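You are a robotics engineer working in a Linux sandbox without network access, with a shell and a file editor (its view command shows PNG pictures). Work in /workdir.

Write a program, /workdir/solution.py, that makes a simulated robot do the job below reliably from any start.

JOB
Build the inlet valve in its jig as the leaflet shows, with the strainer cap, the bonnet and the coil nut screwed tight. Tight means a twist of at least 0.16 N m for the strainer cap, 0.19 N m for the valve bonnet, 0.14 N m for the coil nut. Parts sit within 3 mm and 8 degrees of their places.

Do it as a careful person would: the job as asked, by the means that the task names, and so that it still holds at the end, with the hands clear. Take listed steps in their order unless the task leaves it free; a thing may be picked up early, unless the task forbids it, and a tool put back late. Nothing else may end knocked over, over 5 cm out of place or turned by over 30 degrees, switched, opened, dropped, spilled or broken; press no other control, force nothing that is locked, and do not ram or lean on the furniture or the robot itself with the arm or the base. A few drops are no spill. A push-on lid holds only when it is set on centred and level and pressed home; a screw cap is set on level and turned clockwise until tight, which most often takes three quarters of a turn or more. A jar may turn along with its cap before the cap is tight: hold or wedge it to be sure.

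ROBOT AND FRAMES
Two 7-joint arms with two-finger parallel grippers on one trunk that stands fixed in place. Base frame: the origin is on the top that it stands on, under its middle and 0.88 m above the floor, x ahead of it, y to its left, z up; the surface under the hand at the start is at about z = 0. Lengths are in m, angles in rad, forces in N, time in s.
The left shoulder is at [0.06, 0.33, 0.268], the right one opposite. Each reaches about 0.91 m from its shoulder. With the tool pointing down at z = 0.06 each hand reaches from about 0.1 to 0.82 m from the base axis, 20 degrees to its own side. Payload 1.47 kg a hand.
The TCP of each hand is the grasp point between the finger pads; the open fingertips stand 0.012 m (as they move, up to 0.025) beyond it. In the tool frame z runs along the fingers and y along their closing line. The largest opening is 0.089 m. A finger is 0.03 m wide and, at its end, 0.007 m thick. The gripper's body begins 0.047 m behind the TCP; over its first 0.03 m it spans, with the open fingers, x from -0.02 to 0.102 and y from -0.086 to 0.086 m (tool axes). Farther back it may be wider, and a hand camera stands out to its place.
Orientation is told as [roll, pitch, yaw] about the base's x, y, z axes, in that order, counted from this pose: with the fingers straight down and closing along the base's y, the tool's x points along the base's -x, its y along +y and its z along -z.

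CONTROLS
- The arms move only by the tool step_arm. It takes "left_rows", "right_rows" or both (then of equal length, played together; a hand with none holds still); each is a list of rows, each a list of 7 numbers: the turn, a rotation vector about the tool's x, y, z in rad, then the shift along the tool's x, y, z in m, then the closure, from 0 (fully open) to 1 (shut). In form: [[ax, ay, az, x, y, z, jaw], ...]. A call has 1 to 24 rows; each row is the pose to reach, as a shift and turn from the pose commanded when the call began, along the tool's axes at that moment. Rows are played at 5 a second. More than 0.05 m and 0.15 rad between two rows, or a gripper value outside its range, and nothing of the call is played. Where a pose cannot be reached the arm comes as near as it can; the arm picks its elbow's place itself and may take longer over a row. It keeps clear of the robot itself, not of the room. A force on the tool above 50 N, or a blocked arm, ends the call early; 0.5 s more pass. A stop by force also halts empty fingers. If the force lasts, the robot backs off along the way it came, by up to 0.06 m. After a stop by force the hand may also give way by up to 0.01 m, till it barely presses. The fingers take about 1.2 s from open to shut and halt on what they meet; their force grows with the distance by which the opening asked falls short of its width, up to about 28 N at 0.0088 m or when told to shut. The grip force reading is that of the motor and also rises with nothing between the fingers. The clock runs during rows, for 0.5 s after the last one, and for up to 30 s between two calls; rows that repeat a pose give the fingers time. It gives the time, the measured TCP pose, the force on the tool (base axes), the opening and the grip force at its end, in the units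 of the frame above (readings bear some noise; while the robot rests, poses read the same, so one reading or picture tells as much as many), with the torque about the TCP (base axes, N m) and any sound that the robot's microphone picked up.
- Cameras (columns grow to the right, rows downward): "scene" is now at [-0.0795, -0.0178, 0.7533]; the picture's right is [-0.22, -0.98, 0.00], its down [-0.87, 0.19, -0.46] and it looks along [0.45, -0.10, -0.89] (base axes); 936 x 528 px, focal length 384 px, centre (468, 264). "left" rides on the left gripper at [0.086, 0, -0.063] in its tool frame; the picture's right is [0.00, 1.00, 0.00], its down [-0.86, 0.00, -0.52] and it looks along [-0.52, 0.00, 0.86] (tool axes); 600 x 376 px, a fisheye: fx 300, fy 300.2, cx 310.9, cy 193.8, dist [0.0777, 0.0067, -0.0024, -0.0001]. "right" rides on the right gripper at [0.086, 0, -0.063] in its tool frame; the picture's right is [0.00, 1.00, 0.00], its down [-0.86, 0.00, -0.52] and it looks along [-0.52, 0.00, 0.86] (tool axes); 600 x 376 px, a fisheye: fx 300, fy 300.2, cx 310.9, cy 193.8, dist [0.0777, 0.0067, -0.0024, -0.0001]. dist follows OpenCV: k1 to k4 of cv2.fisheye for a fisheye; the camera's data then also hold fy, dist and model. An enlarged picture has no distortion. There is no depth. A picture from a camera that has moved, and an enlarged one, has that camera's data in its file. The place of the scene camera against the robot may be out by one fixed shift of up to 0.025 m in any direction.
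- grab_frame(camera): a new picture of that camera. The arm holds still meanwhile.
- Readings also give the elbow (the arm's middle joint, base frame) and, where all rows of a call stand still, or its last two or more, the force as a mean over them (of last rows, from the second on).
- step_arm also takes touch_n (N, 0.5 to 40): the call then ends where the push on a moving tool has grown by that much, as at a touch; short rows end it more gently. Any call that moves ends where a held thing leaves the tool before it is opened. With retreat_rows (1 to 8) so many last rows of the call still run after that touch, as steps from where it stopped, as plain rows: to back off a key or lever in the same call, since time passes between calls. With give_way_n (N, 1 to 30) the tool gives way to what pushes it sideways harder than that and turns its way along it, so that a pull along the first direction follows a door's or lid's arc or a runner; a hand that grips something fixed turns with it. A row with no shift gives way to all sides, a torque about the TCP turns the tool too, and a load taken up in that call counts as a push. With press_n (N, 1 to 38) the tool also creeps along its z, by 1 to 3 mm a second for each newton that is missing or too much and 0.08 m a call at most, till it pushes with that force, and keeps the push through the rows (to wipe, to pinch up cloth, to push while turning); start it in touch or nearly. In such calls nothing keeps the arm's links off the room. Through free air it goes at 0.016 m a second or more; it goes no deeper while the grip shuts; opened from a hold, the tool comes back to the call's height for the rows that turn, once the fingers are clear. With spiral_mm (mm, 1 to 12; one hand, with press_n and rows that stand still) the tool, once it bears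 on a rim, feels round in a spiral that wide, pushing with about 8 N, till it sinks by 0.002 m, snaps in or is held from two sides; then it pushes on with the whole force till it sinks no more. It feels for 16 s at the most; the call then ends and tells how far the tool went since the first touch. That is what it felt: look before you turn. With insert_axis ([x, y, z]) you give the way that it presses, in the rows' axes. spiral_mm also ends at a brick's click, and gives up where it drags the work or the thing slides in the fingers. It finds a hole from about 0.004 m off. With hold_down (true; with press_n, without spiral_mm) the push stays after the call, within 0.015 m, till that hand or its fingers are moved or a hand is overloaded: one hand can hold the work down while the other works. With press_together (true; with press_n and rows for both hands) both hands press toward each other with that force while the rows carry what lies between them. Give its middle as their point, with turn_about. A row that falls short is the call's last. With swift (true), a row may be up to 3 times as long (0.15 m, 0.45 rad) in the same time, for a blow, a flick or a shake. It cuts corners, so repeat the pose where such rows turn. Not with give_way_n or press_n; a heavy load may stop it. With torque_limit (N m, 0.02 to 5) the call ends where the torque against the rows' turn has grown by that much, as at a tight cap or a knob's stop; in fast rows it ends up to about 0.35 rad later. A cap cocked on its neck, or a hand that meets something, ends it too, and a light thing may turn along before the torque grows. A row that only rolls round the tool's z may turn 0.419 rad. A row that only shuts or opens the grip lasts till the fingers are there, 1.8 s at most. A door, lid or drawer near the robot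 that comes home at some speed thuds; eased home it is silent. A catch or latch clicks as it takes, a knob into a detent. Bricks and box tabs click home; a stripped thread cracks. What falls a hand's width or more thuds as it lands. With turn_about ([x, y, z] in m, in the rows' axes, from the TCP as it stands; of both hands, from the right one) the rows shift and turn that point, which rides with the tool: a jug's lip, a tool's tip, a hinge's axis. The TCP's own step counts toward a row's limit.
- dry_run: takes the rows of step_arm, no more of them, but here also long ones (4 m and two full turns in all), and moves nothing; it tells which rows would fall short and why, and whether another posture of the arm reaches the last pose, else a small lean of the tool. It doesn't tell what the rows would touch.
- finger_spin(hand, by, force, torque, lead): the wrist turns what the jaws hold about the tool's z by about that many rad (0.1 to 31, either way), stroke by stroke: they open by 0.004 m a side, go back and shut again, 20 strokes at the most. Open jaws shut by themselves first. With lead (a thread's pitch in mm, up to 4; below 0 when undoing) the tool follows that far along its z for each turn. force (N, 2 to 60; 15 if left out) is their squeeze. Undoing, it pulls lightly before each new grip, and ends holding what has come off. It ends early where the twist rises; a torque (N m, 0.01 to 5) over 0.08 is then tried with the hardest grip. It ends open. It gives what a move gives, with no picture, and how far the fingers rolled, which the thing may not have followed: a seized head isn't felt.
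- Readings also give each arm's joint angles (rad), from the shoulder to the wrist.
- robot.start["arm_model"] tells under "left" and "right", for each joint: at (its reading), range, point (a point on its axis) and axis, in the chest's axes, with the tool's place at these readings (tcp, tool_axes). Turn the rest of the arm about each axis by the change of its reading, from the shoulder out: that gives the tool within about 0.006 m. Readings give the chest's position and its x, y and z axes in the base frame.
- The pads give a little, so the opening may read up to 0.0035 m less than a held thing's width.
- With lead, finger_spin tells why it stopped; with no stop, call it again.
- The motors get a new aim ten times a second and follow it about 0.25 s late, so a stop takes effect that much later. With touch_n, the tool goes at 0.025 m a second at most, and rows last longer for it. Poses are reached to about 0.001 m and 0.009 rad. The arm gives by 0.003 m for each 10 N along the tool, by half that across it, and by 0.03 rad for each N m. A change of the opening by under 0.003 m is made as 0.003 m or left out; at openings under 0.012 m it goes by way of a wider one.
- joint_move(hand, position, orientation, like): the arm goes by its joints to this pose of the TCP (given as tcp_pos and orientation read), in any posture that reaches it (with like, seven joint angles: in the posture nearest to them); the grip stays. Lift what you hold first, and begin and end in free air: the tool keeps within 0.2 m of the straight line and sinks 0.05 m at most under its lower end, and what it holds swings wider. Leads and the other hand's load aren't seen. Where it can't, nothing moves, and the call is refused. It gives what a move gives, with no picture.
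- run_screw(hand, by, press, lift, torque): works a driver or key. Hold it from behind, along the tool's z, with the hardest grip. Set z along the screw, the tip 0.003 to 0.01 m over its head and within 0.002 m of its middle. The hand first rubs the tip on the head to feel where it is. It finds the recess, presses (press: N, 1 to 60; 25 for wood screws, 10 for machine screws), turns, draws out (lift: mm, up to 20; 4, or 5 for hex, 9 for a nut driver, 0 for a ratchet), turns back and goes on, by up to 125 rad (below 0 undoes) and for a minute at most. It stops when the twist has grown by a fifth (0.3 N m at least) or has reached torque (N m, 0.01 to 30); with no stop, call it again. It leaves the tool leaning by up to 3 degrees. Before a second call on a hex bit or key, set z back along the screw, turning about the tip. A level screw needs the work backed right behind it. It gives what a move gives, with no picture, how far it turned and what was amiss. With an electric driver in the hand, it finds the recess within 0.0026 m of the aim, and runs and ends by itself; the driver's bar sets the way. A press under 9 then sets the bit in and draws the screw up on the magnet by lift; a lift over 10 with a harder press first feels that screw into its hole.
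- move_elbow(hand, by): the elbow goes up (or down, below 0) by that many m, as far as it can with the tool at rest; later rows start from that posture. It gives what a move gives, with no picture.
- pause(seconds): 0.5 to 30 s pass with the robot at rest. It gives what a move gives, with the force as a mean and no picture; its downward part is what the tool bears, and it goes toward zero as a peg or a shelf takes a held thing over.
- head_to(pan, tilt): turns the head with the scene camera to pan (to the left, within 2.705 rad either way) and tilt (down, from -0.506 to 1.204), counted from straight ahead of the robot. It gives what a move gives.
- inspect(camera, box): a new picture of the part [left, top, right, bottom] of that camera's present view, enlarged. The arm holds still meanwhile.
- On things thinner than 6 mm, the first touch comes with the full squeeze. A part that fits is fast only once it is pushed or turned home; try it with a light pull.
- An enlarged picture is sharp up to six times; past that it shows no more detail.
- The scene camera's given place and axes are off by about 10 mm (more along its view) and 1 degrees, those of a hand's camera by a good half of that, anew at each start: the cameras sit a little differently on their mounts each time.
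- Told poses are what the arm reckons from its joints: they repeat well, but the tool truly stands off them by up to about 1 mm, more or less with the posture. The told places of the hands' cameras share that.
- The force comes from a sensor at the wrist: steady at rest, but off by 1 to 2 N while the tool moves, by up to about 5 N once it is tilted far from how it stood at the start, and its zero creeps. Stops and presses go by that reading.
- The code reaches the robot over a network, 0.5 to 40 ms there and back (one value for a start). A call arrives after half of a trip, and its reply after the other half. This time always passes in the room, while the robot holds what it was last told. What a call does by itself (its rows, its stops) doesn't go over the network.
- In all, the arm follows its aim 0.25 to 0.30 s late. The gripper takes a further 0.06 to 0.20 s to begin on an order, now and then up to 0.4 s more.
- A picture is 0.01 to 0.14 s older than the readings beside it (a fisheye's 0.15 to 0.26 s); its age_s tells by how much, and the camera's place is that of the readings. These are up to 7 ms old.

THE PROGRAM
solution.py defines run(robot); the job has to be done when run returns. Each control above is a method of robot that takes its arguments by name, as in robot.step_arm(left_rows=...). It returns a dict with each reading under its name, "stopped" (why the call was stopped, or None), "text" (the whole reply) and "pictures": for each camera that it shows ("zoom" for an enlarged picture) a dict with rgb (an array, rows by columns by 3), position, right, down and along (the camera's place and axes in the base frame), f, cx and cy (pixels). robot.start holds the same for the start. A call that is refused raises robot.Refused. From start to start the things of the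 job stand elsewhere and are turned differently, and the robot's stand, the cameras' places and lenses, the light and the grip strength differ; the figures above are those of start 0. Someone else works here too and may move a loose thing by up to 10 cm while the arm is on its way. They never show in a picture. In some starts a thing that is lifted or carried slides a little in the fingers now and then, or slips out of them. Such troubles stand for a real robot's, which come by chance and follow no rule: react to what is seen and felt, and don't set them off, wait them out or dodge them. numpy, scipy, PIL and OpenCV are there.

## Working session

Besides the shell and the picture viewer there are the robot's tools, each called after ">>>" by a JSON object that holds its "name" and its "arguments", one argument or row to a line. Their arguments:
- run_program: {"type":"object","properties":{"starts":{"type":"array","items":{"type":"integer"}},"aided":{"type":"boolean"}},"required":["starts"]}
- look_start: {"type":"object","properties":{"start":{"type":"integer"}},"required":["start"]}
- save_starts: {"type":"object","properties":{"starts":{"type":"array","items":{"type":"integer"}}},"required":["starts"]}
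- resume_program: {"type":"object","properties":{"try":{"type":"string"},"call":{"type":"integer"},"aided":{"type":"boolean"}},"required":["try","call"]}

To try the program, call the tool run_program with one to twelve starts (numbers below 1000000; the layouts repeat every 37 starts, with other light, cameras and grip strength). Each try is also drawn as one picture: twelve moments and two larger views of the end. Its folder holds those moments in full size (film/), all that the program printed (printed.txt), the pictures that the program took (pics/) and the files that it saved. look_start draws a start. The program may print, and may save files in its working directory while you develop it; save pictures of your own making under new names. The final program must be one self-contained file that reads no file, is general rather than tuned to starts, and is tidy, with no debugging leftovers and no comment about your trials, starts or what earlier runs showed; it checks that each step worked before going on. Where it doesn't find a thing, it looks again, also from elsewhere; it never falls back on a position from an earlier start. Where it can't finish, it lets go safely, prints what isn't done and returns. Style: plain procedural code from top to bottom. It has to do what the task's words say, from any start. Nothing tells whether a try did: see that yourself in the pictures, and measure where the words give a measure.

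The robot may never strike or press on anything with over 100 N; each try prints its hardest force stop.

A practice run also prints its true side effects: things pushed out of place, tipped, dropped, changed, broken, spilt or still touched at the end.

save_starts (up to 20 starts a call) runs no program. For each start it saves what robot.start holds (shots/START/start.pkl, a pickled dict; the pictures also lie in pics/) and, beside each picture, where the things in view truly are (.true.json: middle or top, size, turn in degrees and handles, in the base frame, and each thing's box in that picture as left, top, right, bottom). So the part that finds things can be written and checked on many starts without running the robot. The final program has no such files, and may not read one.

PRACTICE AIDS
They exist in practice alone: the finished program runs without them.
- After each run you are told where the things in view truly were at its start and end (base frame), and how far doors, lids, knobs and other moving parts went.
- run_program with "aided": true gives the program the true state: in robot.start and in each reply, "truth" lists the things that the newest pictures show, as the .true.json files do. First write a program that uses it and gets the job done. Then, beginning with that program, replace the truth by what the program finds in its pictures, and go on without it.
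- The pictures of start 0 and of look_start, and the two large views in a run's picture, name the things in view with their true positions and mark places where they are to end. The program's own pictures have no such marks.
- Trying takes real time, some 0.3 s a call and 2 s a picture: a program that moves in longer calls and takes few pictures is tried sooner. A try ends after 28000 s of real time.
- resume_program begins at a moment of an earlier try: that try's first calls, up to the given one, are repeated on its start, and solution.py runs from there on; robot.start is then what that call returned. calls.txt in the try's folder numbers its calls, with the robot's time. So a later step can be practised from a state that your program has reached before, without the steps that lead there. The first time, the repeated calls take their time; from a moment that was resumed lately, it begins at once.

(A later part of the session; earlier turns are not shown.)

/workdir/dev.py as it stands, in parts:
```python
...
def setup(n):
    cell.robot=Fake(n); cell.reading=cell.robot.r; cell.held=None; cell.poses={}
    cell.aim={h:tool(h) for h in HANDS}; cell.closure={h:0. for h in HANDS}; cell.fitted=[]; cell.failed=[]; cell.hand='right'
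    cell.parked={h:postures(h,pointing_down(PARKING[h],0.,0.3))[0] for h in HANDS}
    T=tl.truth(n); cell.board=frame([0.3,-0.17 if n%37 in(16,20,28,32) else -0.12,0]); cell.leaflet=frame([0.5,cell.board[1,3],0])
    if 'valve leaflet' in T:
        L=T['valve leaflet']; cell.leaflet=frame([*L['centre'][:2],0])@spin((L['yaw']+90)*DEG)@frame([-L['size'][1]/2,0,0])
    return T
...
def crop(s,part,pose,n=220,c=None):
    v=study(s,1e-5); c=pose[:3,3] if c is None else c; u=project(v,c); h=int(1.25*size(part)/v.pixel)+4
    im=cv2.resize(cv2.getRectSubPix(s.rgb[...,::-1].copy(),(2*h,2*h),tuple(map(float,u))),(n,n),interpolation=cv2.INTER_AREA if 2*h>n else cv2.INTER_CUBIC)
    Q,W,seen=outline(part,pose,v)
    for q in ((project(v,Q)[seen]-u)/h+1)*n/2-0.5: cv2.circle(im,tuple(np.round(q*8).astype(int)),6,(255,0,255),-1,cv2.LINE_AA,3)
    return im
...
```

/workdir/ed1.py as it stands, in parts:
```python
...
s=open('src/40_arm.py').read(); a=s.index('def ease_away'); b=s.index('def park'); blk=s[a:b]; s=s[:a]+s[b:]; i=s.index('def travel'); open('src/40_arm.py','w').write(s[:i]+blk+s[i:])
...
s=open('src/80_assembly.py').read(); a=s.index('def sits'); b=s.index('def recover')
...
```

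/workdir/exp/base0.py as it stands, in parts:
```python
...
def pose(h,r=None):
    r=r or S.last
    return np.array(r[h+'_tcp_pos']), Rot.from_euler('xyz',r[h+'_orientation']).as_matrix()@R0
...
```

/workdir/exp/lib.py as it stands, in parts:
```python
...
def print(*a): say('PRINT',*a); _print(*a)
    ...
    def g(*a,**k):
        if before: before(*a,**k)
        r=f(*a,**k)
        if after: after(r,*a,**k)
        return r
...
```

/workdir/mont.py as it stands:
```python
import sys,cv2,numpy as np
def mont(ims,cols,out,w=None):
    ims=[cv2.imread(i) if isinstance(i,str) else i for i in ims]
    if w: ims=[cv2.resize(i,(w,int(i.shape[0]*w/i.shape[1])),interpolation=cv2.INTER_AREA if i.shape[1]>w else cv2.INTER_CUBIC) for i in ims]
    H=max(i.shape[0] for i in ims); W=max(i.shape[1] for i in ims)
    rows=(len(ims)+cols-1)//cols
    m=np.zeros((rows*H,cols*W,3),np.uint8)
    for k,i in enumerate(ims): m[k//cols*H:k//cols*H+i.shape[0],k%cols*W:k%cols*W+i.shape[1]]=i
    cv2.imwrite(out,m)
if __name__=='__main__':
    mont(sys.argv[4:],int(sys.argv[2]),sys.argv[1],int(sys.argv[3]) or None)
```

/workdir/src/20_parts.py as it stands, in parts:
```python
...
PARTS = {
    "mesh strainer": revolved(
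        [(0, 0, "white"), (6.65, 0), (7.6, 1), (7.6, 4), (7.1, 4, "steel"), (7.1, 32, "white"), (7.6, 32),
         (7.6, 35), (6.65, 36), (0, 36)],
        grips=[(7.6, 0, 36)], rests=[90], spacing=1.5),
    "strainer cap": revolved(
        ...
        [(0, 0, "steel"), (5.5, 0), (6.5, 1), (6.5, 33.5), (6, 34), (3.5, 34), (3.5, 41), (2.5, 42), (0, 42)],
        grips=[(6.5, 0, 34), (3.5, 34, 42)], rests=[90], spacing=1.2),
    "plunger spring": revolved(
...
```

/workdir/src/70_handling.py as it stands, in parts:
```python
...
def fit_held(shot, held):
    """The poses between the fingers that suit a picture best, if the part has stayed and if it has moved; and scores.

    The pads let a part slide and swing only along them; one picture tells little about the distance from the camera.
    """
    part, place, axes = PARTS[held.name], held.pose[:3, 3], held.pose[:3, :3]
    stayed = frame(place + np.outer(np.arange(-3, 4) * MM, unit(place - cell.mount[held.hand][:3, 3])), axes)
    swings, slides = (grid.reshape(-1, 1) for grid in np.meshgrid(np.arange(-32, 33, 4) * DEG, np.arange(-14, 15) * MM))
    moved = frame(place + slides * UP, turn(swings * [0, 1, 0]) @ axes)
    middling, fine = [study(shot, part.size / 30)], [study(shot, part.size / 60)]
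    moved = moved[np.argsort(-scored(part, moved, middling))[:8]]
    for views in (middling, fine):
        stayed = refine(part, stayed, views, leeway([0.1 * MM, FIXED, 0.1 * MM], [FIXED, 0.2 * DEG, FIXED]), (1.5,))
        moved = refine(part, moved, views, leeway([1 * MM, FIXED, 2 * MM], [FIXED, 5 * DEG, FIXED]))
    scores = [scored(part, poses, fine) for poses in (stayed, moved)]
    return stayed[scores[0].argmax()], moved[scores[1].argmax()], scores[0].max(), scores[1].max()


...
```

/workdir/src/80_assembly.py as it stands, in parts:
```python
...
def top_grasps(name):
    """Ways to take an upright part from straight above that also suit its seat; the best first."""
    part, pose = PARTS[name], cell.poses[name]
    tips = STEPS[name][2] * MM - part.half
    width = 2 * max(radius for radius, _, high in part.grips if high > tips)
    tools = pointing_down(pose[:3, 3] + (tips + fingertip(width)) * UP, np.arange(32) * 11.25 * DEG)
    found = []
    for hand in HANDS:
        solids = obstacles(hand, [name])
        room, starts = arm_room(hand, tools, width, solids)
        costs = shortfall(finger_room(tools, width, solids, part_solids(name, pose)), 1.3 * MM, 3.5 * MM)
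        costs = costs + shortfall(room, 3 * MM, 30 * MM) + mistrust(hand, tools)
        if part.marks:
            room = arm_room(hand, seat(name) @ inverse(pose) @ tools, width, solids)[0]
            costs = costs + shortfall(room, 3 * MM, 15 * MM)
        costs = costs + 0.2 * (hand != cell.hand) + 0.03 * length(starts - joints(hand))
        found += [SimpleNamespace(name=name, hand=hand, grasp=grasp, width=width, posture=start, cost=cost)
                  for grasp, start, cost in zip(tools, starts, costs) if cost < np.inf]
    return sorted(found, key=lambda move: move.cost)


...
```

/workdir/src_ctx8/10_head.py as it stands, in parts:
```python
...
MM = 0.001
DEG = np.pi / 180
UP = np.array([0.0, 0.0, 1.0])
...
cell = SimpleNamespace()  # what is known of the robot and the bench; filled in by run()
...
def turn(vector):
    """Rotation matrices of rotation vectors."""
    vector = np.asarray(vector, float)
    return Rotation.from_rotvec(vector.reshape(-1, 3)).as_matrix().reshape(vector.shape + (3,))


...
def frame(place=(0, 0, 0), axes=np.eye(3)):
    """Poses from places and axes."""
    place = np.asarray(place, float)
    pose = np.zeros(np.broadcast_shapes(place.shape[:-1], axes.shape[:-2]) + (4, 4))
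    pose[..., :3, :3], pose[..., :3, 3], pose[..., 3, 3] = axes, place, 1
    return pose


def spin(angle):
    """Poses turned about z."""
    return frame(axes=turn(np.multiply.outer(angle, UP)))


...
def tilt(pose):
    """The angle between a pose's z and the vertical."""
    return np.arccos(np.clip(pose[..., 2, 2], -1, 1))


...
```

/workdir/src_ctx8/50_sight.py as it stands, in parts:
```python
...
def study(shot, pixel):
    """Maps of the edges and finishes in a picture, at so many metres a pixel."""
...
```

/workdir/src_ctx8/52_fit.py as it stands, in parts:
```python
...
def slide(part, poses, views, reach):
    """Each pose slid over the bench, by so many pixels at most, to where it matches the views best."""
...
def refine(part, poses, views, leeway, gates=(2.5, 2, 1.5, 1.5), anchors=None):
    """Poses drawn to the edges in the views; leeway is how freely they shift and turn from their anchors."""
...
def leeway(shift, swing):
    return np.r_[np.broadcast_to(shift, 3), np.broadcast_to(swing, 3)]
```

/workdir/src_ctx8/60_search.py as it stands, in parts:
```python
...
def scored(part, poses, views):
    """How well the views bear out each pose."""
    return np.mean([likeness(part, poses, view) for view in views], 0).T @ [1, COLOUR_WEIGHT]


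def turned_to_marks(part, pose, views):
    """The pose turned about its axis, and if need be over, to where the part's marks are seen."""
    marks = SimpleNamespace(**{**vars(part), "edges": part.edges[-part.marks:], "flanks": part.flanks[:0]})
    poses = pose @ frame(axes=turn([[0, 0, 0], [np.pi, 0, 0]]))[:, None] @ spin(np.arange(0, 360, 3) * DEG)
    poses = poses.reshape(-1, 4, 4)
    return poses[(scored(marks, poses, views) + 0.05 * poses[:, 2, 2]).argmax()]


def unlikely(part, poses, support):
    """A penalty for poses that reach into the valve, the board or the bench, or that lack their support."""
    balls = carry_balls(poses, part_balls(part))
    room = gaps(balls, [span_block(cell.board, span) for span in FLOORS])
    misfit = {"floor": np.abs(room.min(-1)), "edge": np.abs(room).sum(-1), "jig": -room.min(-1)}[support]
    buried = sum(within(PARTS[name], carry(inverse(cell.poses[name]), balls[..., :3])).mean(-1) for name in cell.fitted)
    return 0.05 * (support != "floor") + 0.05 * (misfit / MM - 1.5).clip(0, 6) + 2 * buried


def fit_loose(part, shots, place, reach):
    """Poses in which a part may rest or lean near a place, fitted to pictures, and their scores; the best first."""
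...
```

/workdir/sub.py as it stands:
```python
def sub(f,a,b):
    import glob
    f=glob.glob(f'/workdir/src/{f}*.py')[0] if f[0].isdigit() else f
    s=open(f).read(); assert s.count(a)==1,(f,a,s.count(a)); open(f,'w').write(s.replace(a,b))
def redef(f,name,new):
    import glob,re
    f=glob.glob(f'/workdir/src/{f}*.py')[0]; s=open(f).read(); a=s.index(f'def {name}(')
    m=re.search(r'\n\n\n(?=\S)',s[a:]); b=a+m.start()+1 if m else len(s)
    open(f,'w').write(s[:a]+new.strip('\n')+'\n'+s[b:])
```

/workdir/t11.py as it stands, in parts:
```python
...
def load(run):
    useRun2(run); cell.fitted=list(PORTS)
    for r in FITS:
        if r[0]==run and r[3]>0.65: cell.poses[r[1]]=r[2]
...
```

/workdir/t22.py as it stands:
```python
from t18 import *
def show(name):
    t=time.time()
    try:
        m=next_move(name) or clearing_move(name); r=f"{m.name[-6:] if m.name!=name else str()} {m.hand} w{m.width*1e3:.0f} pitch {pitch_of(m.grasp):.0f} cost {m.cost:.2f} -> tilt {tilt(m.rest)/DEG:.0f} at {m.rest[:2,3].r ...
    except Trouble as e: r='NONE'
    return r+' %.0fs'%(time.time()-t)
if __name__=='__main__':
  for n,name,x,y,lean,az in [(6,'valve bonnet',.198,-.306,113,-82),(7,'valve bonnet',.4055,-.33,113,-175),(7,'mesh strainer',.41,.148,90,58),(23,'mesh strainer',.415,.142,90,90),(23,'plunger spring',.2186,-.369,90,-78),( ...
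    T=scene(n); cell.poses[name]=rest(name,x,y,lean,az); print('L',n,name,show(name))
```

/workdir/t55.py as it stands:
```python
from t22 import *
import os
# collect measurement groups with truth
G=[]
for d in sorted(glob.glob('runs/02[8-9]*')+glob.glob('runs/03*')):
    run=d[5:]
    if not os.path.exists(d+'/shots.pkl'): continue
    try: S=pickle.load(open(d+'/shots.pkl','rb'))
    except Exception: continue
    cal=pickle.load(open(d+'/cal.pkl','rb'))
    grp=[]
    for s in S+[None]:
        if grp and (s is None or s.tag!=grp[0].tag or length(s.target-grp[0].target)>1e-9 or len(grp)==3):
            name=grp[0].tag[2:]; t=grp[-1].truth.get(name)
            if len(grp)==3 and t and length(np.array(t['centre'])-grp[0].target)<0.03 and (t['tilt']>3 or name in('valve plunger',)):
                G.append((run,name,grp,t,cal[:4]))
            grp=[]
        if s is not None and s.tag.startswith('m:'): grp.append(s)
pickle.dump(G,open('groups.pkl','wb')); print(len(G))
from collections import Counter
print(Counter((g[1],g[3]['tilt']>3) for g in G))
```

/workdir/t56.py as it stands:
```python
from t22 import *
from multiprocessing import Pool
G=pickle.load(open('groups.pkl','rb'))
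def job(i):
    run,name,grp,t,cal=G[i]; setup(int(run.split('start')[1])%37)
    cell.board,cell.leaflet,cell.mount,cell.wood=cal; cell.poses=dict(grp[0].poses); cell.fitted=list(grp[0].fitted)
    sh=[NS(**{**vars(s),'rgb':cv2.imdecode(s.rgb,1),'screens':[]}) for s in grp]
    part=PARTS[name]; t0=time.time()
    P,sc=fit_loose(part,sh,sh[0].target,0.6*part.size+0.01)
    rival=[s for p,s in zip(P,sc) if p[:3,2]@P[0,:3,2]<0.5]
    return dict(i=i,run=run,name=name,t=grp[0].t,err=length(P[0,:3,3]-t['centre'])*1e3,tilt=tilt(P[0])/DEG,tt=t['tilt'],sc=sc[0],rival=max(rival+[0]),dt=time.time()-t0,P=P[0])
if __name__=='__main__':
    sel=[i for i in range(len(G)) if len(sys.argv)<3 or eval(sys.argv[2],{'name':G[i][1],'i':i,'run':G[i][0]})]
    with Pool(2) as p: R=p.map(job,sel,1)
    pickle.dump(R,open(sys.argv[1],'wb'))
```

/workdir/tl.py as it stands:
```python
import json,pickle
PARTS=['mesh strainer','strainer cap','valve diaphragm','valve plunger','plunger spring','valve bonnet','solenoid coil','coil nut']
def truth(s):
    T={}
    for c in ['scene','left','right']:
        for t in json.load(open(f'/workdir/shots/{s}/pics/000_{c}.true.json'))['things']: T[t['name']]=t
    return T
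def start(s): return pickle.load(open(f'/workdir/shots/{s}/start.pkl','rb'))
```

```bash
cd /workdir; python3 - <<'E'
from sub import *
sub('20','grips=[(6.5, 0, 34), (3.5, 34, 42)], rests=[90], spacing=1.2','grips=[(6.5, 0, 34), (3.5, 34, 42)], rests=[90, 180], spacing=1.2')
sub('60','''        for views in (middling, fine):
            poses = refine(part, poses, views, freedom)
        found += list(poses)
''','''        for views in (middling, fine):
            poses = refine(part, poses, views, freedom)
        if abs(axes[0, 2]) < 0.99:
            poses = np.r_[poses, swivelled(part, poses, fine, freedom)]
        found += list(poses)
''')
sub('60','def unlikely(','''def swivelled(part, poses, views, freedom):
    """Closer fits near the best pose and the best one end for end; streaks of light can hold a fit a little askew."""
    poses = poses[np.argsort(-scored(part, poses, views))]
    rivals = poses[[0, np.argmax(poses[:, :3, 2] @ poses[0, :3, 2] < 0)], None]
    poses = frame(rivals[..., :3, 3], turn(np.outer(np.arange(-6, 7, 2) * DEG, UP)) @ rivals[..., :3, :3])
    poses = np.concatenate([slide(part, row, views, 4)[0] for row in poses])
    return refine(part, poses, views, freedom, (1.5, 1.5))


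def unlikely(''')
E
cat > t57.py <<'E'
import pickle,sys,numpy as np
A={r['i']:r for r in pickle.load(open(sys.argv[1],'rb'))}; B={r['i']:r for r in pickle.load(open(sys.argv[2],'rb'))}
from collections import defaultdict
st=defaultdict(list)
for i,b in B.items():
    a=A.get(i)
    if a is None: continue
    st[(b['name'],b['tt']>3)].append((a['sc'],b['sc'],a['sc']-a['rival'],b['sc']-b['rival'],a['dt'],b['dt']))
    lim=5.5 if b['name']=='solenoid coil' else 2
    def bad(r): return r['err']>lim or min(abs(r['tilt']-r['tt']),abs(180-r['tilt']-r['tt']) if r['name'] in('mesh strainer','plunger spring') else 99)>5
    if bad(a) or bad(b): print(b['run'],b['name'],round(b['t']),'truth tilt',b['tt'],*[f"| err {r['err']:.1f} tilt {r['tilt']:.0f} sc {r['sc']:.2f} riv {r['rival']:.2f}" for r in (a,b)])
for k,v in st.items():
    v=np.array(v); print(k,len(v),'score min/mean %.2f/%.2f -> %.2f/%.2f'%(v[:,0].min(),v[:,0].mean(),v[:,1].min(),v[:,1].mean()),'margin min %.2f -> %.2f'%(v[:,2].min(),v[:,3].min()),'t %.1f %.1f'%(v[:,4].mean(),v[:,5].mean()))
E
OMP_NUM_THREADS=1 OPENBLAS_NUM_THREADS=1 timeout 575 python3 t56.py new.pkl "name!='valve bonnet' or i%4==0"; python3 t57.py base.pkl new.pkl
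```

```text
031_start1141 plunger spring 210 truth tilt 90 | err 3.1 tilt 90 sc 0.80 riv 0.79 | err 3.3 tilt 90 sc 0.80 riv 0.79
034_start1140 plunger spring 723 truth tilt 14 | err 2.6 tilt 16 sc 0.76 riv 0.74 | err 2.5 tilt 16 sc 0.77 riv 0.76
038_start1181 solenoid coil 1321 truth tilt 24 | err 3.8 tilt 156 sc 0.80 riv 0.53 | err 3.8 tilt 155 sc 0.82 riv 0.53
('valve bonnet', True) 38 score min/mean 0.84/0.93 -> 0.84/0.94 margin min 0.42 -> 0.42 t 4.9 6.8
('valve plunger', True) 19 score min/mean 0.78/0.89 -> 0.85/0.90 margin min 0.00 -> 0.07 t 1.5 2.1
('valve plunger', False) 51 score min/mean 0.78/0.87 -> 0.78/0.87 margin min 0.29 -> 0.27 t 1.0 1.4
('coil nut', True) 10 score min/mean 0.84/0.98 -> 0.84/0.98 margin min 0.06 -> 0.06 t 1.5 1.8
('valve diaphragm', True) 17 score min/mean 0.90/1.02 -> 0.90/1.02 margin min 0.50 -> 0.51 t 1.5 2.0
('solenoid coil', True) 16 score min/mean 0.80/0.96 -> 0.81/0.97 margin min 0.27 -> 0.28 t 2.7 3.2
('strainer cap', True) 12 score min/mean 0.83/0.99 -> 0.83/0.99 margin min 0.06 -> 0.06 t 1.4 1.8
('mesh strainer', True) 31 score min/mean 0.87/0.97 -> 0.87/0.97 margin min 0.00 -> 0.00 t 0.9 1.2
('plunger spring', True) 27 score min/mean 0.76/0.81 -> 0.77/0.82 margin min 0.00 -> 0.00 t 1.6 2.1
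```

```bash
cd /workdir; diff -r src_ctx8/60_search.py src/60_search.py; grep -v "REFUSED" runs/038_start1181/log.txt | cut -c1-190 | sed -n '1,200p' | grep -v "in hand\|sight small\|sight large\|step_arm {'touch" | head -130
```

```text
41a42,50
> def swivelled(part, poses, views, freedom):
>     """Closer fits near the best pose and the best one end for end; streaks of light can hold a fit a little askew."""
>     poses = poses[np.argsort(-scored(part, poses, views))]
>     rivals = poses[[0, np.argmax(poses[:, :3, 2] @ poses[0, :3, 2] < 0)], None]
>     poses = frame(rivals[..., :3, 3], turn(np.outer(np.arange(-6, 7, 2) * DEG, UP)) @ rivals[..., :3, :3])
>     poses = np.concatenate([slide(part, row, views, 4)[0] for row in poses])
>     return refine(part, poses, views, freedom, (1.5, 1.5))
> 
> 
77a87,88
>         if abs(axes[0, 2]) < 0.99:
>             poses = np.r_[poses, swivelled(part, poses, fine, freedom)]
[  71.8] survey 0
[ 104.9] measure coil nut (278.2,-286.0,19.0) tilt 0.0 az -90 truth [ 278. -286.   19.] tilt 0
[ 125.4] measure valve diaphragm (419.4,-307.8,22.0) tilt 0.0 az -90 truth [ 419. -308.   22.] tilt 0
[ 157.5]     POSTURE right [ 0.38 -0.89  0.17  2.4  -0.17  1.66  1.87] like [ 0.5  -1.21  0.32  1.88 -0.1   2.04  0.96] got [ 1.33 -0.95  0.31  1.84 -0.38  2.22  1.63]
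[ 173.1] measure valve bonnet (188.8,-373.5,23.6) tilt 125.6 az -68 truth [ 188. -373.   24.] tilt 126
[ 186.2]     POSTURE right [-0.62 -0.95 -0.47  2.13 -0.05  1.32  0.33] like [-0.54 -1.25 -0.76  1.94 -0.58  1.17 -0.29] got [-0.93 -0.92 -0.79  1.97 -0.03  1.03 -0.68]
[ 207.0] measure solenoid coil (333.7,-376.0,25.0) tilt 25.0 az -90 truth [ 337. -378.   24.] tilt 24
[ 223.2] measure strainer cap (394.9,66.1,24.0) tilt 0.0 az -90 truth [395.  66.  24.] tilt 0
[ 236.4] measure mesh strainer (221.9,19.2,30.0) tilt 0.0 az -90 truth [222.  19.  30.] tilt 0
[ 247.8] measure valve plunger ('NOT at', array([ 0.3381, -0.0636,  0.033 ])) 
[ 252.3]     POSTURE right [ 0.68 -0.07  0.09  2.44  0.01  0.77 -0.81] like [1.12 0.02 0.   2.35 0.   0.78 1.51] got [ 0.79  0.02  0.33  2.34 -0.01  0.78  1.52]
[ 260.9] measure valve plunger (222.0,84.2,33.0) tilt 0.0 az -90 truth [222.  84.  33.] tilt 0
[ 274.2] measure plunger spring (333.1,-59.8,20.0) tilt 0.0 az -90 truth [333. -60.  20.] tilt 0
[ 274.2] ===== mesh strainer
[ 274.2] pick right mesh strainer pitch 0 w 15.2 cost 0.01 [ 1.1 -0.2  0.   2.5  0.   0.8  1.5]
[ 279.5]   sight mesh strainer True moved [-0.3083 -0.2536  0.    ] truth [222.  19.  30.] tilt 0
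[ 286.8]   picked w 15.2 grip 27.7 held [-0.2789  0.     34.7993] F [-0.3, 0.2, -0.5]
[ 302.0]   lowered, above goal by -0.2
[ 302.0]   release pitch -0 (264.7,-79.8,39.8) tilt 0.0 az -90
[ 319.0]   seated? d [0.6 0.7 0.5] tilt 0.8 yaw 0.0 score 0.92 truth [265. -80.  40.] tilt 0 -177.0
[ 319.0] ===== strainer cap
[ 319.0] pick right strainer cap pitch 0 w 32.0 cost 0.04 [ 0.9  0.3  0.   2.  -0.   0.9 -1.9]
[ 324.1]   sight strainer cap True moved [0.2456 0.1885 0.    ] truth [395.  66.  24.] tilt 0
[ 331.4] PRINT Trouble: the fingers didn't shut on the strainer cap.
[ 338.2] measure strainer cap ('NOT at', array([0.3952, 0.0663, 0.024 ])) 
[ 338.2] survey 0
[ 377.2] measure strainer cap (304.2,84.3,24.0) tilt 0.0 az -90 truth [304.  84.  24.] tilt 0
[ 377.2] --again strainer cap
[ 390.6]   seated? d [0.4 0.4 0.1] tilt 1.3 yaw -0.0 score 0.96 truth [265. -80.  40.] tilt 0 -177.0
[ 390.6] pick right strainer cap pitch 0 w 32.0 cost 0.13 [ 1.   0.2  0.   2.2 -0.   0.8 -2.9]
[ 395.1]   sight strainer cap True moved [-0.0985  0.0842  0.    ] truth [304.  84.  24.] tilt 0
[ 402.3]   picked w 31.6 grip 27.5 held [ 0.1294  0.     20.7011] F [-0.1, 0.6, 0.0]
[ 404.2]     step_arm {} -> stopped in row 8 (right hand): the held thing left the tool; the commanded pose is now the measured one  xyz [304.3  84.2 119.7] F [-0.1, 0.2, -0.5] T [-0.02, 0.0
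[ 404.2] PRINT Trouble: the strainer cap didn't come up with the hand.
[ 418.2] measure strainer cap (304.6,83.7,24.0) tilt 0.0 az -90 truth [305.  84.  24.] tilt 0
[ 418.2] --again strainer cap
[ 431.6]   seated? d [0.8 0.1 0.3] tilt 1.0 yaw 0.0 score 0.98 truth [265. -80.  40.] tilt 0 -177.0
[ 431.6] pick right strainer cap pitch 0 w 32.0 cost 0.02 [ 1.   0.2  0.   2.2 -0.   0.8  2.6]
[ 436.1]   sight strainer cap True moved [ 0.0196  0.0409 -0.    ] truth [305.  84.  24.] tilt 0
[ 443.3]   picked w 32.0 grip 28.0 held [-0.1722  0.     20.8   ] F [-0.2, 0.2, -0.6]
[ 454.5]   lowered, above goal by 6.0
[ 518.8]     finger_spin {'by': 15, 'force': 25, 'torque': 0.32, 'lead': 1.5} -> None {'fingers rolled': 14.992, 'strokes': 6} xyz [265.5 -80.3  73.8] F [0.5, 0.4, -1.0] T [-0.05, 0.08, -0.0
[ 571.7]     finger_spin {'by': 15, 'force': 25, 'torque': 0.32, 'lead': 1.5} -> the twist at the wrist rose to the torque asked for {'fingers rolled': 10.28, 'strokes': 6} xyz [265.1 -80.1 
[ 584.5]   seated? d [ 0.2 -0.1  0.5] tilt 0.8 yaw -0.0 score 0.91 truth [265. -80.  52.] tilt 0 -148.0
[ 584.5] ===== valve diaphragm
[ 584.5] pick right valve diaphragm pitch -15 w 18.4 cost 0.56 [ 0.1 -0.   0.   2.4 -0.2  1.  -0.5]
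[ 591.8]   sight valve diaphragm True moved [-0.2371 -0.5277  0.    ] truth [ 419. -308.   22.] tilt 0
[ 598.9]   picked w 14.0 grip 27.9 held [ 9.6863  0.     23.6965] F [-0.2, 0.8, 0.0]
[ 601.1] set_down (405.0,-240.0,22.0) tilt 0.0 az 90
[ 613.6]   lowered, above goal by 0.1
[ 613.6]   release pitch -15 (405.0,-239.7,22.1) tilt 0.2 az 180
[ 628.3] measure valve diaphragm (404.6,-239.7,22.0) tilt 0.0 az -90 truth [ 404. -240.   22.] tilt 0
[ 628.3] pick right valve diaphragm pitch 0 w 18.4 cost 0.00 [ 0.3 -0.2  0.   2.6  0.   0.8  0.3]
[ 633.2]   sight valve diaphragm True moved [ 0.0442 -0.2306  0.    ] truth [ 404. -240.   22.] tilt 0
[ 640.4]   picked w 13.6 grip 27.9 held [ 0.3543  0.     28.8992] F [-0.4, 0.1, 0.7]
[ 655.3]   lowered, above goal by 0.1
[ 655.3]   release pitch -0 (265.3,-148.4,46.1) tilt 0.0 az -90
[ 669.0]   seated? d [ 0.3 -0.2  0.3] tilt 0.4 yaw 0.0 score 0.98 truth [ 265. -149.   46.] tilt 0 122.0
[ 669.0] ===== valve plunger
[ 669.0] pick right valve plunger pitch 0 w 13.0 cost 0.05 [ 1.2  0.   0.   2.3 -0.   0.8 -2.7]
[ 675.2]   sight valve plunger True moved [0.0824 0.2907 0.    ] truth [222.  84.  33.] tilt 0
[ 682.4]   picked w 12.8 grip 28.1 held [-0.0026  0.     24.7984] F [-0.5, 0.4, -0.7]
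[ 686.7]     joint_move {} -> stopped (right hand): the held thing left the tool; the commanded pose is now the measured one  xyz [300.3 -93.6 135. ] F [-0.6, 1.1, -0.7] T [-0.14, -0.07, -0.
[ 686.7] PRINT Trouble: stopped (right hand): the held thing left the tool; the commanded pose is now the measured one.
[ 691.6] measure valve plunger ('NOT at', array([ 0.3002, -0.0935,  0.033 ])) 
[ 691.6] survey 0
[ 734.6] measure valve plunger (314.2,-37.9,18.5) tilt 90.0 az -42 truth [314. -38.  19.] tilt 90
[ 734.6] --again valve plunger
[ 734.6] pick right valve plunger pitch 55 w 13.0 cost 2.12 [ 0.4  0.3 -0.1  2.2  0.8  1.4 -2.6]
[ 743.7]   sight valve plunger True moved [ 0.1458  0.3598 -0.    ] truth [314. -38.  19.] tilt 90
[ 750.6]   picked w 12.8 grip 27.7 held [-9.5971  0.     23.9046] F [-0.6, 2.3, 1.0]
[ 752.8] set_down (335.3,0.0,33.0) tilt 0.0 az 41
[ 766.7]   lowered, above goal by 0.2
[ 766.7]   release pitch -35 (335.1,0.2,33.2) tilt 0.2 az -33
[ 781.6] measure valve plunger (335.5,0.1,33.0) tilt 0.0 az -90 truth [335.   0.  33.] tilt 0
[ 795.4]   seated? d [ 0.3 -0.2  0.1] tilt 0.3 yaw 0.0 score 0.98 truth [ 265. -149.   46.] tilt 0 122.0
[ 795.4] pick right valve plunger pitch 0 w 13.0 cost 0.02 [0.9 0.  0.  2.3 0.  0.8 1.9]
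[ 801.4]   sight valve plunger True moved [-0.0149 -0.1959 -0.    ] truth [335.   0.  33.] tilt 0
[ 809.5]   picked w 12.8 grip 27.5 held [ 0.0102  0.     24.6004] F [-0.6, 0.6, -0.3]
[ 814.0]   sight valve diaphragm True moved [ 0.0263 -0.0233 -0.    ] truth [ 265. -149.   46.] tilt 0
[ 824.0]   lowered, above goal by -0.2
[ 824.0]   release pitch 0 (265.6,-148.5,60.8) tilt 0.0 az -90
[ 836.9]   seated? d [0.3 0.4 0.1] tilt 0.3 yaw 0.0 score 0.93 truth [ 266. -148.   61.] tilt 0 -39.0
[ 836.9] ===== plunger spring
[ 836.9] pick right plunger spring pitch 0 w 12.0 cost 0.04 [ 0.8 -0.1  0.   2.5  0.   0.7  0.6]
[ 842.9]   sight plunger spring True moved [ 0.6522 -0.1559  0.    ] truth [334. -60.  20.] tilt 0
[ 850.1]   picked w 11.6 grip 27.7 held [ 0.1935  0.     20.8006] F [-0.2, 1.1, -0.7]
[ 854.8]   sight valve plunger True moved [-0.1895 -0.2759  0.    ] truth [ 266. -148.   61.] tilt 0
[ 863.9]   lowered, above goal by 0.7
[ 863.9]   release pitch -0 (265.6,-147.8,82.7) tilt 0.2 az -34
[ 881.0]   seated? d [ 0.1  0.5 -0.5] tilt 0.6 yaw 0.0 score 0.88 truth [ 265. -148.   82.] tilt 0 -151.0
[ 903.8]     POSTURE right [ 0.39 -0.9   0.17  2.4  -0.17  1.66  1.87] like [ 0.5  -1.21  0.32  1.88 -0.1   2.05  0.96] got [ 1.33 -0.95  0.32  1.83 -0.38  2.23  1.63]
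[ 919.0] measure valve bonnet (188.8,-373.6,23.8) tilt 125.6 az -69 truth [ 188. -373.   24.] tilt 126
[ 919.0] ===== valve bonnet
[ 919.0] pick left valve bonnet pitch 4 w 18.0 cost 1.36 [ 1.1  1.1  0.6  0.9 -0.3  1.1  0.4]
[ 950.9] PRINT Trouble: the left arm finds no clear way to the valve bonnet.
[ 984.9] measure valve bonnet (188.8,-373.9,23.9) tilt 125.4 az -68 truth [ 188. -373.   24.] tilt 126
[ 984.9] --again valve bonnet
[ 984.9] pick left valve bonnet pitch -6 w 50.0 cost 1.73 [ 1.1  1.2  0.6  0.6 -0.3  1.5  0.4]
[1007.2] PRINT Trouble: the left arm finds no clear way to the valve bonnet.
[1029.8] measure valve bonnet (188.9,-373.9,23.9) tilt 125.8 az -68 truth [ 188. -373.   24.] tilt 126
[1029.8] --again valve bonnet
[1029.8] pick left valve bonnet pitch 14 w 50.0 cost 2.22 [ 1.   1.2  0.7  0.7 -0.1  1.5 -2.7]
[1060.0]   sight valve bonnet True moved [-0.2995 -0.5797 -0.    ] truth [ 188. -373.   24.] tilt 126
[1067.6]   picked w 50.0 grip 27.6 held [-21.8212   0.      32.9115] F [-0.4, 0.3, -0.1]
[1069.7] set_down (370.0,-240.0,29.1) tilt 113.0 az 112
[1085.1]   lowered, above goal by 0.4
[1085.1]   release pitch -3 (369.8,-239.8,29.6) tilt 112.9 az 112
[1099.6] measure valve bonnet (368.3,-241.2,29.1) tilt 113.0 az 111 truth [ 368. -241.   29.] tilt 113
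[1099.6] pick left valve bonnet pitch -30 w 18.0 cost 1.13 [1.  0.4 0.1 2.1 0.3 0.1 2.7]
[1106.7]   sight valve bonnet True moved [ 0.274  -0.0834 -0.    ] truth [ 368. -241.   29.] tilt 113
[1113.7]   picked w 18.0 grip 27.9 held [-11.6243   0.      24.8659] F [-0.5, 0.5, -0.3]
[1115.8] set_down (370.0,-240.0,50.0) tilt 6.4 az -112
[1133.5]   lowered, above goal by -0.1
[1133.5]   release pitch 76 (370.2,-240.3,49.9) tilt 6.5 az -113
[1155.1] measure valve bonnet (371.0,-236.6,47.5) tilt 0.0 az -90 truth [ 371. -236.   48.] tilt 0
[1167.9]   seated? d [-0.3  0.1 -0.2] tilt 1.2 yaw 0.0 score 0.80 truth [ 265. -148.   82.] tilt 0 -151.0
[1167.9] pick left valve bonnet pitch 0 w 50.0 cost 0.03 [ 1.1  0.7 -0.   1.3  0.   1.1  1.5]
[1173.0]   sight valve bonnet True moved [ 0.0467 -0.0856 -0.    ] truth [ 371. -236.   48.] tilt 0
[1180.2]   picked w 50.0 grip 27.6 held [-0.1797  0.     -3.8003] F [-0.4, 0.5, -0.4]
[1196.2]   lowered, above goal by 5.8
[1252.2]     finger_spin {'by': 15, 'force': 25, 'torque': 0.38, 'lead': 1.5} -> None {'fingers rolled': 14.992, 'strokes': 6} xyz [ 265.3 -147.8   74.8] F [-0.3, 0.0, -0.9] T [0.0, -0.05, 0
[1306.4]     finger_spin {'by': 15, 'force': 25, 'torque': 0.38, 'lead': 1.5} -> the twist at the wrist rose to the torque asked for {'fingers rolled': 10.071, 'strokes': 6} xyz [ 264.7 -148
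[1317.5]   seated? d [-0.6  0.6 -0.6] tilt 0.2 yaw -0.0 score 0.89 truth [ 265. -148.   76.] tilt 0 111.0
[1338.9] measure solenoid coil (333.4,-376.9,24.6) tilt 155.5 az 89 truth [ 337. -378.   24.] tilt 24
[1338.9] ===== solenoid coil
[1338.9] pick left solenoid coil pitch -25 w 42.0 cost 0.72 [1.1 0.8 0.1 1.4 0.2 0.6 2.5]
[1380.3]   sight solenoid coil True moved [-0.0749 -1.0022  0.    ] truth [ 337. -378.   24.] tilt 24
[1387.5]   picked w 42.0 grip 27.2 held [-0.4734  0.     23.4125] F [-0.1, 0.3, 1.9]
[1389.7] set_down (370.0,-240.0,33.0) tilt 90.0 az -135
```

```bash
cd /workdir; awk -F'[][]' '$2>1385' runs/038_start1181/log.txt | cut -c1-190 | grep -v "sight small\|sight large" | head -50; echo; awk -F'[][]' '$2>915 && $2<1061' runs/038_start1181/log.txt | cut -c1-220 | grep "REFUSED\|POSTURE\|PRINT\|pick" | head -30; grep -n "didn't shut" -B3 -A4 runs/038_start1183/log.txt | cut -c1-170; grep "coil" runs/038_start1151/log.txt runs/038_start1174/log.txt | cut -c1-170 | grep "seated\|PRINT"; grep "seated" runs/038_start1151/log.txt | tail -4;  grep "seated" runs/038_start1174/log.txt | tail -5
```

```text
[1387.5]   picked w 42.0 grip 27.2 held [-0.4734  0.     23.4125] F [-0.1, 0.3, 1.9]
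[1389.7] set_down (370.0,-240.0,33.0) tilt 90.0 az -135
[1397.5]   in hand dx -0.2 dz -2.4 swing -10.3 score 0.65 0.76 
[1405.1]     step_arm {'touch_n': 3} -> stopped in row 7 (left hand): TOUCH  xyz [ 380.6 -229.7   54. ] F [-0.6, -0.3, -0.2] T [-0.03, -0.01, 0.06] w 42.0
[1405.1]   lowered, above goal by 2.9
[1405.1]   release pitch 41 (370.0,-240.1,35.9) tilt 90.0 az -135
[1424.8] measure solenoid coil (373.9,-244.0,33.0) tilt 90.0 az 47 truth [ 371. -241.   31.] tilt 90
[1424.8] pick left solenoid coil pitch -20 w 42.0 cost 1.28 [0.9 0.6 0.  1.5 0.4 1.  1.5]
[1435.0]   sight solenoid coil True moved [ 0.5543  0.5508 -0.    ] truth [ 371. -241.   31.] tilt 90
[1442.0]   picked w 40.4 grip 27.5 held [-22.3436   0.      25.9457] F [-0.4, 0.0, -0.9]
[1444.1] set_down (370.0,-240.0,30.0) tilt 0.0 az 27
[1451.3]   in hand dx 0.1 dz 0.4 swing 1.3 score 0.88 0.94 
[1459.5]     step_arm {'touch_n': 3} -> stopped in row 8 (left hand): TOUCH  xyz [ 376.1 -225.    61.7] F [-0.9, -0.2, -0.4] T [-0.06, -0.02, 0.14] w 40.4
[1459.5]   lowered, above goal by 1.8
[1459.5]   release pitch 70 (369.6,-240.5,31.8) tilt 0.2 az -54
[1480.3] measure solenoid coil (368.9,-240.8,30.1) tilt 0.2 az 92 truth [ 372. -243.   30.] tilt 0
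[1480.3] pick left solenoid coil pitch 0 w 42.0 cost 0.02 [ 1.1  0.7 -0.   1.3  0.   1.1 -0.1]
[1486.5]   sight solenoid coil True moved [0.1563 0.2173 0.    ] truth [ 372. -243.   30.] tilt 0
[1493.7]   picked w 42.0 grip 27.3 held [ 0.0894  0.     21.8383] F [0.0, 0.1, -0.9]
[1499.4]   sight valve bonnet True moved [ 0.2083  0.0643 -0.    ] truth [ 265. -148.   76.] tilt 0
[1500.7]   in hand dx 0.2 dz -0.2 swing -0.2 score 0.93 0.94 
[1512.2]     step_arm {'touch_n': 3} -> stopped in row 8 (left hand): TOUCH  xyz [ 264.9 -148.3  102.5] F [-0.2, 0.2, -1.1] T [-0.04, -0.04, 0.01] w 42.0
[1512.2]   lowered, above goal by 0.2
[1512.2]   release pitch -0 (264.9,-148.3,80.7) tilt 0.1 az 120
[1524.8]   seated? d [ 0.2 -0.4  0.1] tilt 0.5 yaw 0.4 score 1.02 truth [ 269. -148.   80.] tilt 0 -89.0
[1524.8] ===== coil nut
[1524.8] pick left coil nut pitch 0 w 28.0 cost 0.14 [ 1.2  0.7 -0.   1.3 -0.   1.1 -1.3]
[1533.1]   sight coil nut True moved [-0.3883 -0.3751  0.    ] truth [ 278. -286.   19.] tilt 0
[1540.3]   picked w 27.6 grip 27.9 held [-0.0438  0.     21.9   ] F [-0.3, 0.3, -1.0]
[1545.0]   sight valve bonnet True moved [-0.0534  0.0948 -0.    ] truth [ 265. -148.   76.] tilt 0
[1546.3]   in hand dx 0.1 dz -0.1 swing 0.3 score 1.08 1.09 
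[1551.8]     step_arm {'touch_n': 4} -> stopped in row 18 (left hand): TOUCH  xyz [ 264.4 -148.1  135.1] F [0.0, 0.1, -0.7] T [0.01, -0.01, 0.01] w 27.6
[1551.8]   lowered, above goal by 7.2
[1613.6]     finger_spin {'by': 15, 'force': 25, 'torque': 0.28, 'lead': 1.5} -> None {'fingers rolled': 14.992, 'strokes': 6} xyz [ 264.6 -148.5  132.3] F [-0.2, 0.3, -1.2] T [-0.02, -0.04,
[1669.1]     finger_spin {'by': 15, 'force': 25, 'torque': 0.28, 'lead': 1.5} -> None {'fingers rolled': 14.992, 'strokes': 6} xyz [ 264.3 -148.4  128.1] F [-0.2, 0.4, -1.3] T [-0.06, -0.03,
[1719.7]     finger_spin {'by': 15, 'force': 25, 'torque': 0.28, 'lead': 1.5} -> the twist at the wrist rose to the torque asked for {'fingers rolled': 7.47, 'strokes': 5} xyz [ 264.9 -148.2
[1732.8]   seated? d [-0.  -0.2 -0.1] tilt 0.5 yaw 0.0 score 1.01 truth [ 265. -148.  106.] tilt 0 25.0
[1745.6]   seated? d [ 0.3 -0.5 -0.1] tilt 0.5 yaw 0.4 score 1.02 truth [ 269. -148.   80.] tilt 0 -90.0
[1751.0] PRINT The valve is built.

[ 919.0] pick left valve bonnet pitch 4 w 18.0 cost 1.36 [ 1.1  1.1  0.6  0.9 -0.3  1.1  0.4]
[ 950.9] PRINT Trouble: the left arm finds no clear way to the valve bonnet.
[ 984.9] pick left valve bonnet pitch -6 w 50.0 cost 1.73 [ 1.1  1.2  0.6  0.6 -0.3  1.5  0.4]
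[1007.2] PRINT Trouble: the left arm finds no clear way to the valve bonnet.
[1029.8] pick left valve bonnet pitch 14 w 50.0 cost 2.22 [ 1.   1.2  0.7  0.7 -0.1  1.5 -2.7]
22-[ 285.9] ===== strainer cap
23-[ 285.9] pick right strainer cap pitch 0 w 32.0 cost 0.01 [ 1.1 -0.1  0.   2.4 -0.   0.8 -1.1]
24-[ 290.6]   sight strainer cap True moved [-0.0308  0.2379 -0.    ] truth [255.  22.  24.] tilt 0
25:[ 297.9] PRINT Trouble: the fingers didn't shut on the strainer cap.
26-[ 304.9] measure strainer cap ('NOT at', array([0.2549, 0.0218, 0.024 ])) 
27-[ 304.9] survey 0
28-[ 341.3] measure strainer cap (323.7,16.5,24.0) tilt 0.0 az -90 truth [324.  17.  24.] tilt 0
29-[ 341.3] --again strainer cap
runs/038_start1174/log.txt:[ 900.5] PRINT Trouble: the solenoid coil doesn't sit right.
[1013.6]   seated? d [-0.5  0.1 -0.3] tilt 0.2 yaw -0.0 score 0.91 truth [ 265. -148.   76.] tilt 0 -11.0
[1061.7]   seated? d [-0.3 -0.4  0.4] tilt 0.4 yaw 4.4 score 0.99 truth [ 269. -147.   80.] tilt 0 -85.0
[1315.3]   seated? d [-0.2  0.3  0.3] tilt 0.2 yaw 0.0 score 1.03 truth [ 265. -148.  106.] tilt 0 -159.0
[1324.7]   seated? d [-0.2  0.2  0.2] tilt 0.4 yaw 4.3 score 1.01 truth [ 269. -147.   80.] tilt 0 -85.0
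[ 900.5]   seated? d [ 0.5 -0.1  0.3] tilt 0.3 yaw -7.5 score 1.03 truth [ 269. -149.   80.] tilt 0 -97.0
[ 914.2]   seated? d [ 0.6 -0.3  0.3] tilt 0.3 yaw -7.4 score 1.04 truth [ 269. -149.   80.] tilt 0 -97.0
[ 942.1]   seated? d [ 0.7 -0.1  0.1] tilt 0.4 yaw 0.1 score 1.03 truth [ 269. -148.   80.] tilt 0 -90.0
[1142.8]   seated? d [-0.2 -0.4 -0.1] tilt 0.2 yaw 0.0 score 1.13 truth [ 265. -148.  106.] tilt 0 37.0
[1151.5]   seated? d [ 0.3 -0.5 -0.1] tilt 0.4 yaw -0.6 score 0.98 truth [ 269. -148.   80.] tilt 0 -91.0
```

```bash
cd /workdir; cat > t58.py <<'E'
from t56 import *
i=[k for k,g in enumerate(G) if g[0]=='038_start1181' and g[1]=='solenoid coil']
run,name,grp,t,cal=G[i[1]]; setup(34); print(grp[0].t)
cell.board,cell.leaflet,cell.mount,cell.wood=cal; cell.poses=dict(grp[0].poses); cell.fitted=list(grp[0].fitted)
sh=[NS(**{**vars(s),'rgb':cv2.imdecode(s.rgb,1),'screens':[]}) for s in grp]
part=PARTS[name]
P,sc=fit_loose(part,sh,sh[0].target,0.6*part.size+0.01); print(sc[:5],tilt(P[:5])/DEG)
good=grp[0].poses.get(name); R=pickle.load(open('new.pkl','rb')); good=[r for r in R if r['i']==i[0]][0]['P']
fine=[study(s,part.size/50) for s in sh]; mid=[study(s,part.size/30) for s in sh]
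good=refine(part,good[None],fine,leeway(2*MM,5*DEG))[0]
marks = SimpleNamespace(**{**vars(part), "edges": part.edges[-part.marks:], "flanks": part.flanks[:0]})
both=np.array([P[0],good])
print(scored(part,both,fine),scored(marks,both,fine),scored(marks,both,mid),unlikely(part,both,'edge'))
cv2.imwrite('pics/a.png',np.vstack([np.hstack([crop(s,part,p,330) for s in sh]) for p in both]))
E
python3 t58.py
```

```text
1321.0
[0.816  0.816  0.8143 0.8143 0.8114] [155.4103 155.4103 155.4308 155.4308 155.4367]
[0.866 0.974] [0.6305 1.0695] [0.7462 1.0332] [0.05  0.064]
```

View /workdir/pics/a.png

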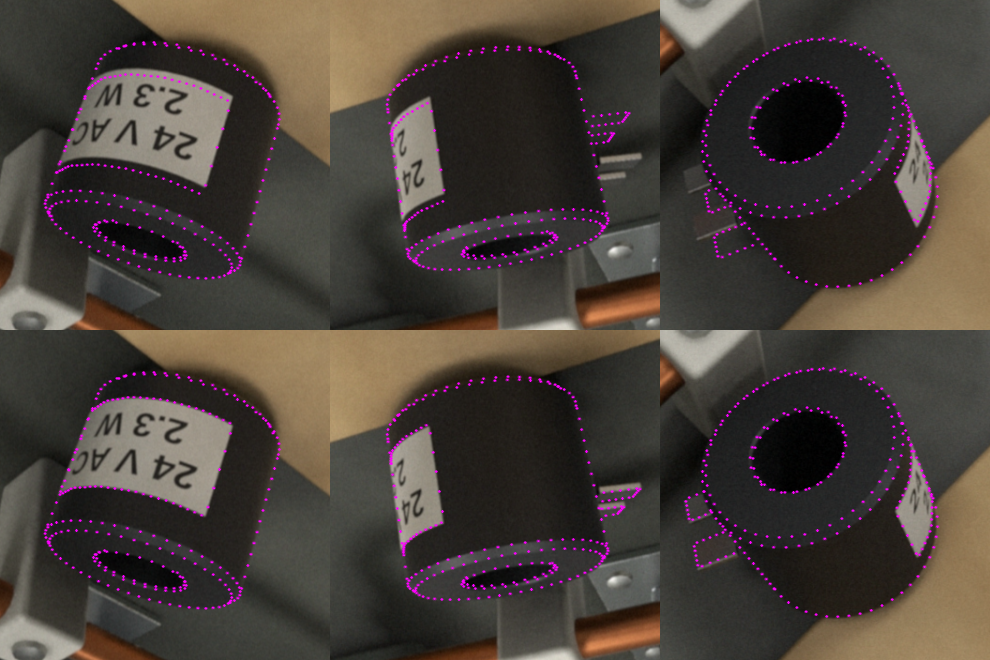

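```bash
cd /workdir; python3 - <<'E'
from sub import *
sub('60','''        if part.marks:
            poses = turned_to_marks(part, poses[scored(part, poses, middling).argmax()], middling)[None]
        for views in (middling, fine):
            poses = refine(part, poses, views, freedom)
''','''        for views in (middling, fine):
            if part.marks:
                poses = turned_to_marks(part, poses[scored(part, poses, views).argmax()], views)[None]
            poses = refine(part, poses, views, freedom)
''')
sub('t55.py',"name in('valve plunger',)","name in('valve plunger','solenoid coil')")
E
python3 t55.py >/dev/null; OMP_NUM_THREADS=1 OPENBLAS_NUM_THREADS=1 timeout 500 python3 t56.py coil.pkl "name=='solenoid coil'"; python3 - <<'E'
import pickle,numpy as np
R=pickle.load(open('coil.pkl','rb')); G=pickle.load(open('groups.pkl','rb'))
e=[]
for r in R:
    t=G[r['i']][3]; yaw=np.degrees(np.arctan2(r['P'][1,0],r['P'][0,0])); d=(yaw-90-t['yaw']+180)%360-180
    if r['tt']<3: e.append(d)
    if abs(r['tilt']-r['tt'])>3 or (r['tt']<3 and abs(d)>2.5) or r['sc']<0.85: print(r['run'],r['t'],r['tilt'],r['tt'],d,r['sc'])
print(len(R),np.mean(e),np.std(e),np.abs(e).max(),min(r['sc'] for r in R))
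E
```

```text
031_start1126 160.5 90.00000004069683 90 -90.9285597741495 0.8147760407727899
038_start1181 1321.0 155.4102855016705 24 4.057741039296388 0.8159868417990453
82 -0.1817260355813221 0.5319185483610284 1.5164096460677001 0.8147760407727899
```

```bash
cd /workdir; cat >> t58.py <<'E'
print(P[0,:3,3],good[:3,3],P[0,:3,2],good[:3,2])
for v in (mid,fine):
    Q=(P[0] @ frame(axes=turn([[0, 0, 0], [np.pi, 0, 0]]))[:, None] @ spin(np.arange(0, 360, 3) * DEG))
    s=scored(marks,Q.reshape(-1,4,4),v).reshape(2,-1); print(s.max(1),s.argmax(1))
_t=turned_to_marks
def turned_to_marks2(part,pose,views):
    r=_t(part,pose,views); print('  in',round(tilt(pose)/DEG),pose[:3,3]*1e3,'out',round(tilt(r)/DEG),scored(part,np.array([pose,r]),views)); return r
import dev; dev.turned_to_marks=turned_to_marks2
fit_loose(part,sh,sh[0].target,0.6*part.size+0.01)
E
sed -i "s/good=\[r for r in R if r\['i'\]==i\[0\]\]\[0\]\['P'\]/good=[r for r in R if r['run']==run and r['name']==name][0]['P']/" t58.py; python3 t58.py
```

```text
1321.0
[0.816  0.816  0.8143 0.8143 0.8114] [155.4103 155.4103 155.4308 155.4308 155.4367]
[0.866 0.974] [0.6305 1.0695] [0.7462 1.0332] [0.05  0.064]
[ 0.3334 -0.377   0.0247] [ 0.3336 -0.377   0.0248] [-0.0073  0.4161 -0.9093] [ 0.0056 -0.4149  0.9098]
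[0.7462 1.0189] [0 0]
[0.6305 1.0418] [0 0]
  in 0 [ 332.4139 -385.1051   18.    ] out 0 [0.5791 0.5929]
  in 0 [ 332.3408 -385.1147   18.    ] out 0 [0.5374 0.5327]
  in 0 [ 332.7754 -383.4292   30.    ] out 0 [0.5357 0.555 ]
  in 0 [ 332.5208 -383.8528   30.    ] out 0 [0.5113 0.5113]
  in 90 [ 337.5903 -373.3254   21.    ] out 90 [0.5459 0.5728]
  in 90 [ 337.3352 -373.3037   21.    ] out 90 [0.511 0.511]
  in 90 [ 337.7389 -373.7741   33.    ] out 90 [0.5485 0.5487]
  in 90 [ 337.5737 -374.4844   33.    ] out 90 [0.5002 0.5019]
  in 180 [ 332.4484 -385.1479   18.0615] out 0 [0.5807 0.5906]
  in 0 [ 332.3497 -385.1784   18.0615] out 0 [0.5361 0.5286]
  in 180 [ 333.7003 -384.3542   30.0615] out 0 [0.5315 0.5464]
  in 0 [ 333.1613 -384.6248   30.0614] out 0 [0.497  0.5033]
  in 156 [ 333.4723 -376.6582   23.8611] out 156 [0.8524 0.8501]
  in 156 [ 333.393  -376.9002   24.0014] out 156 [0.7926 0.7926]
```

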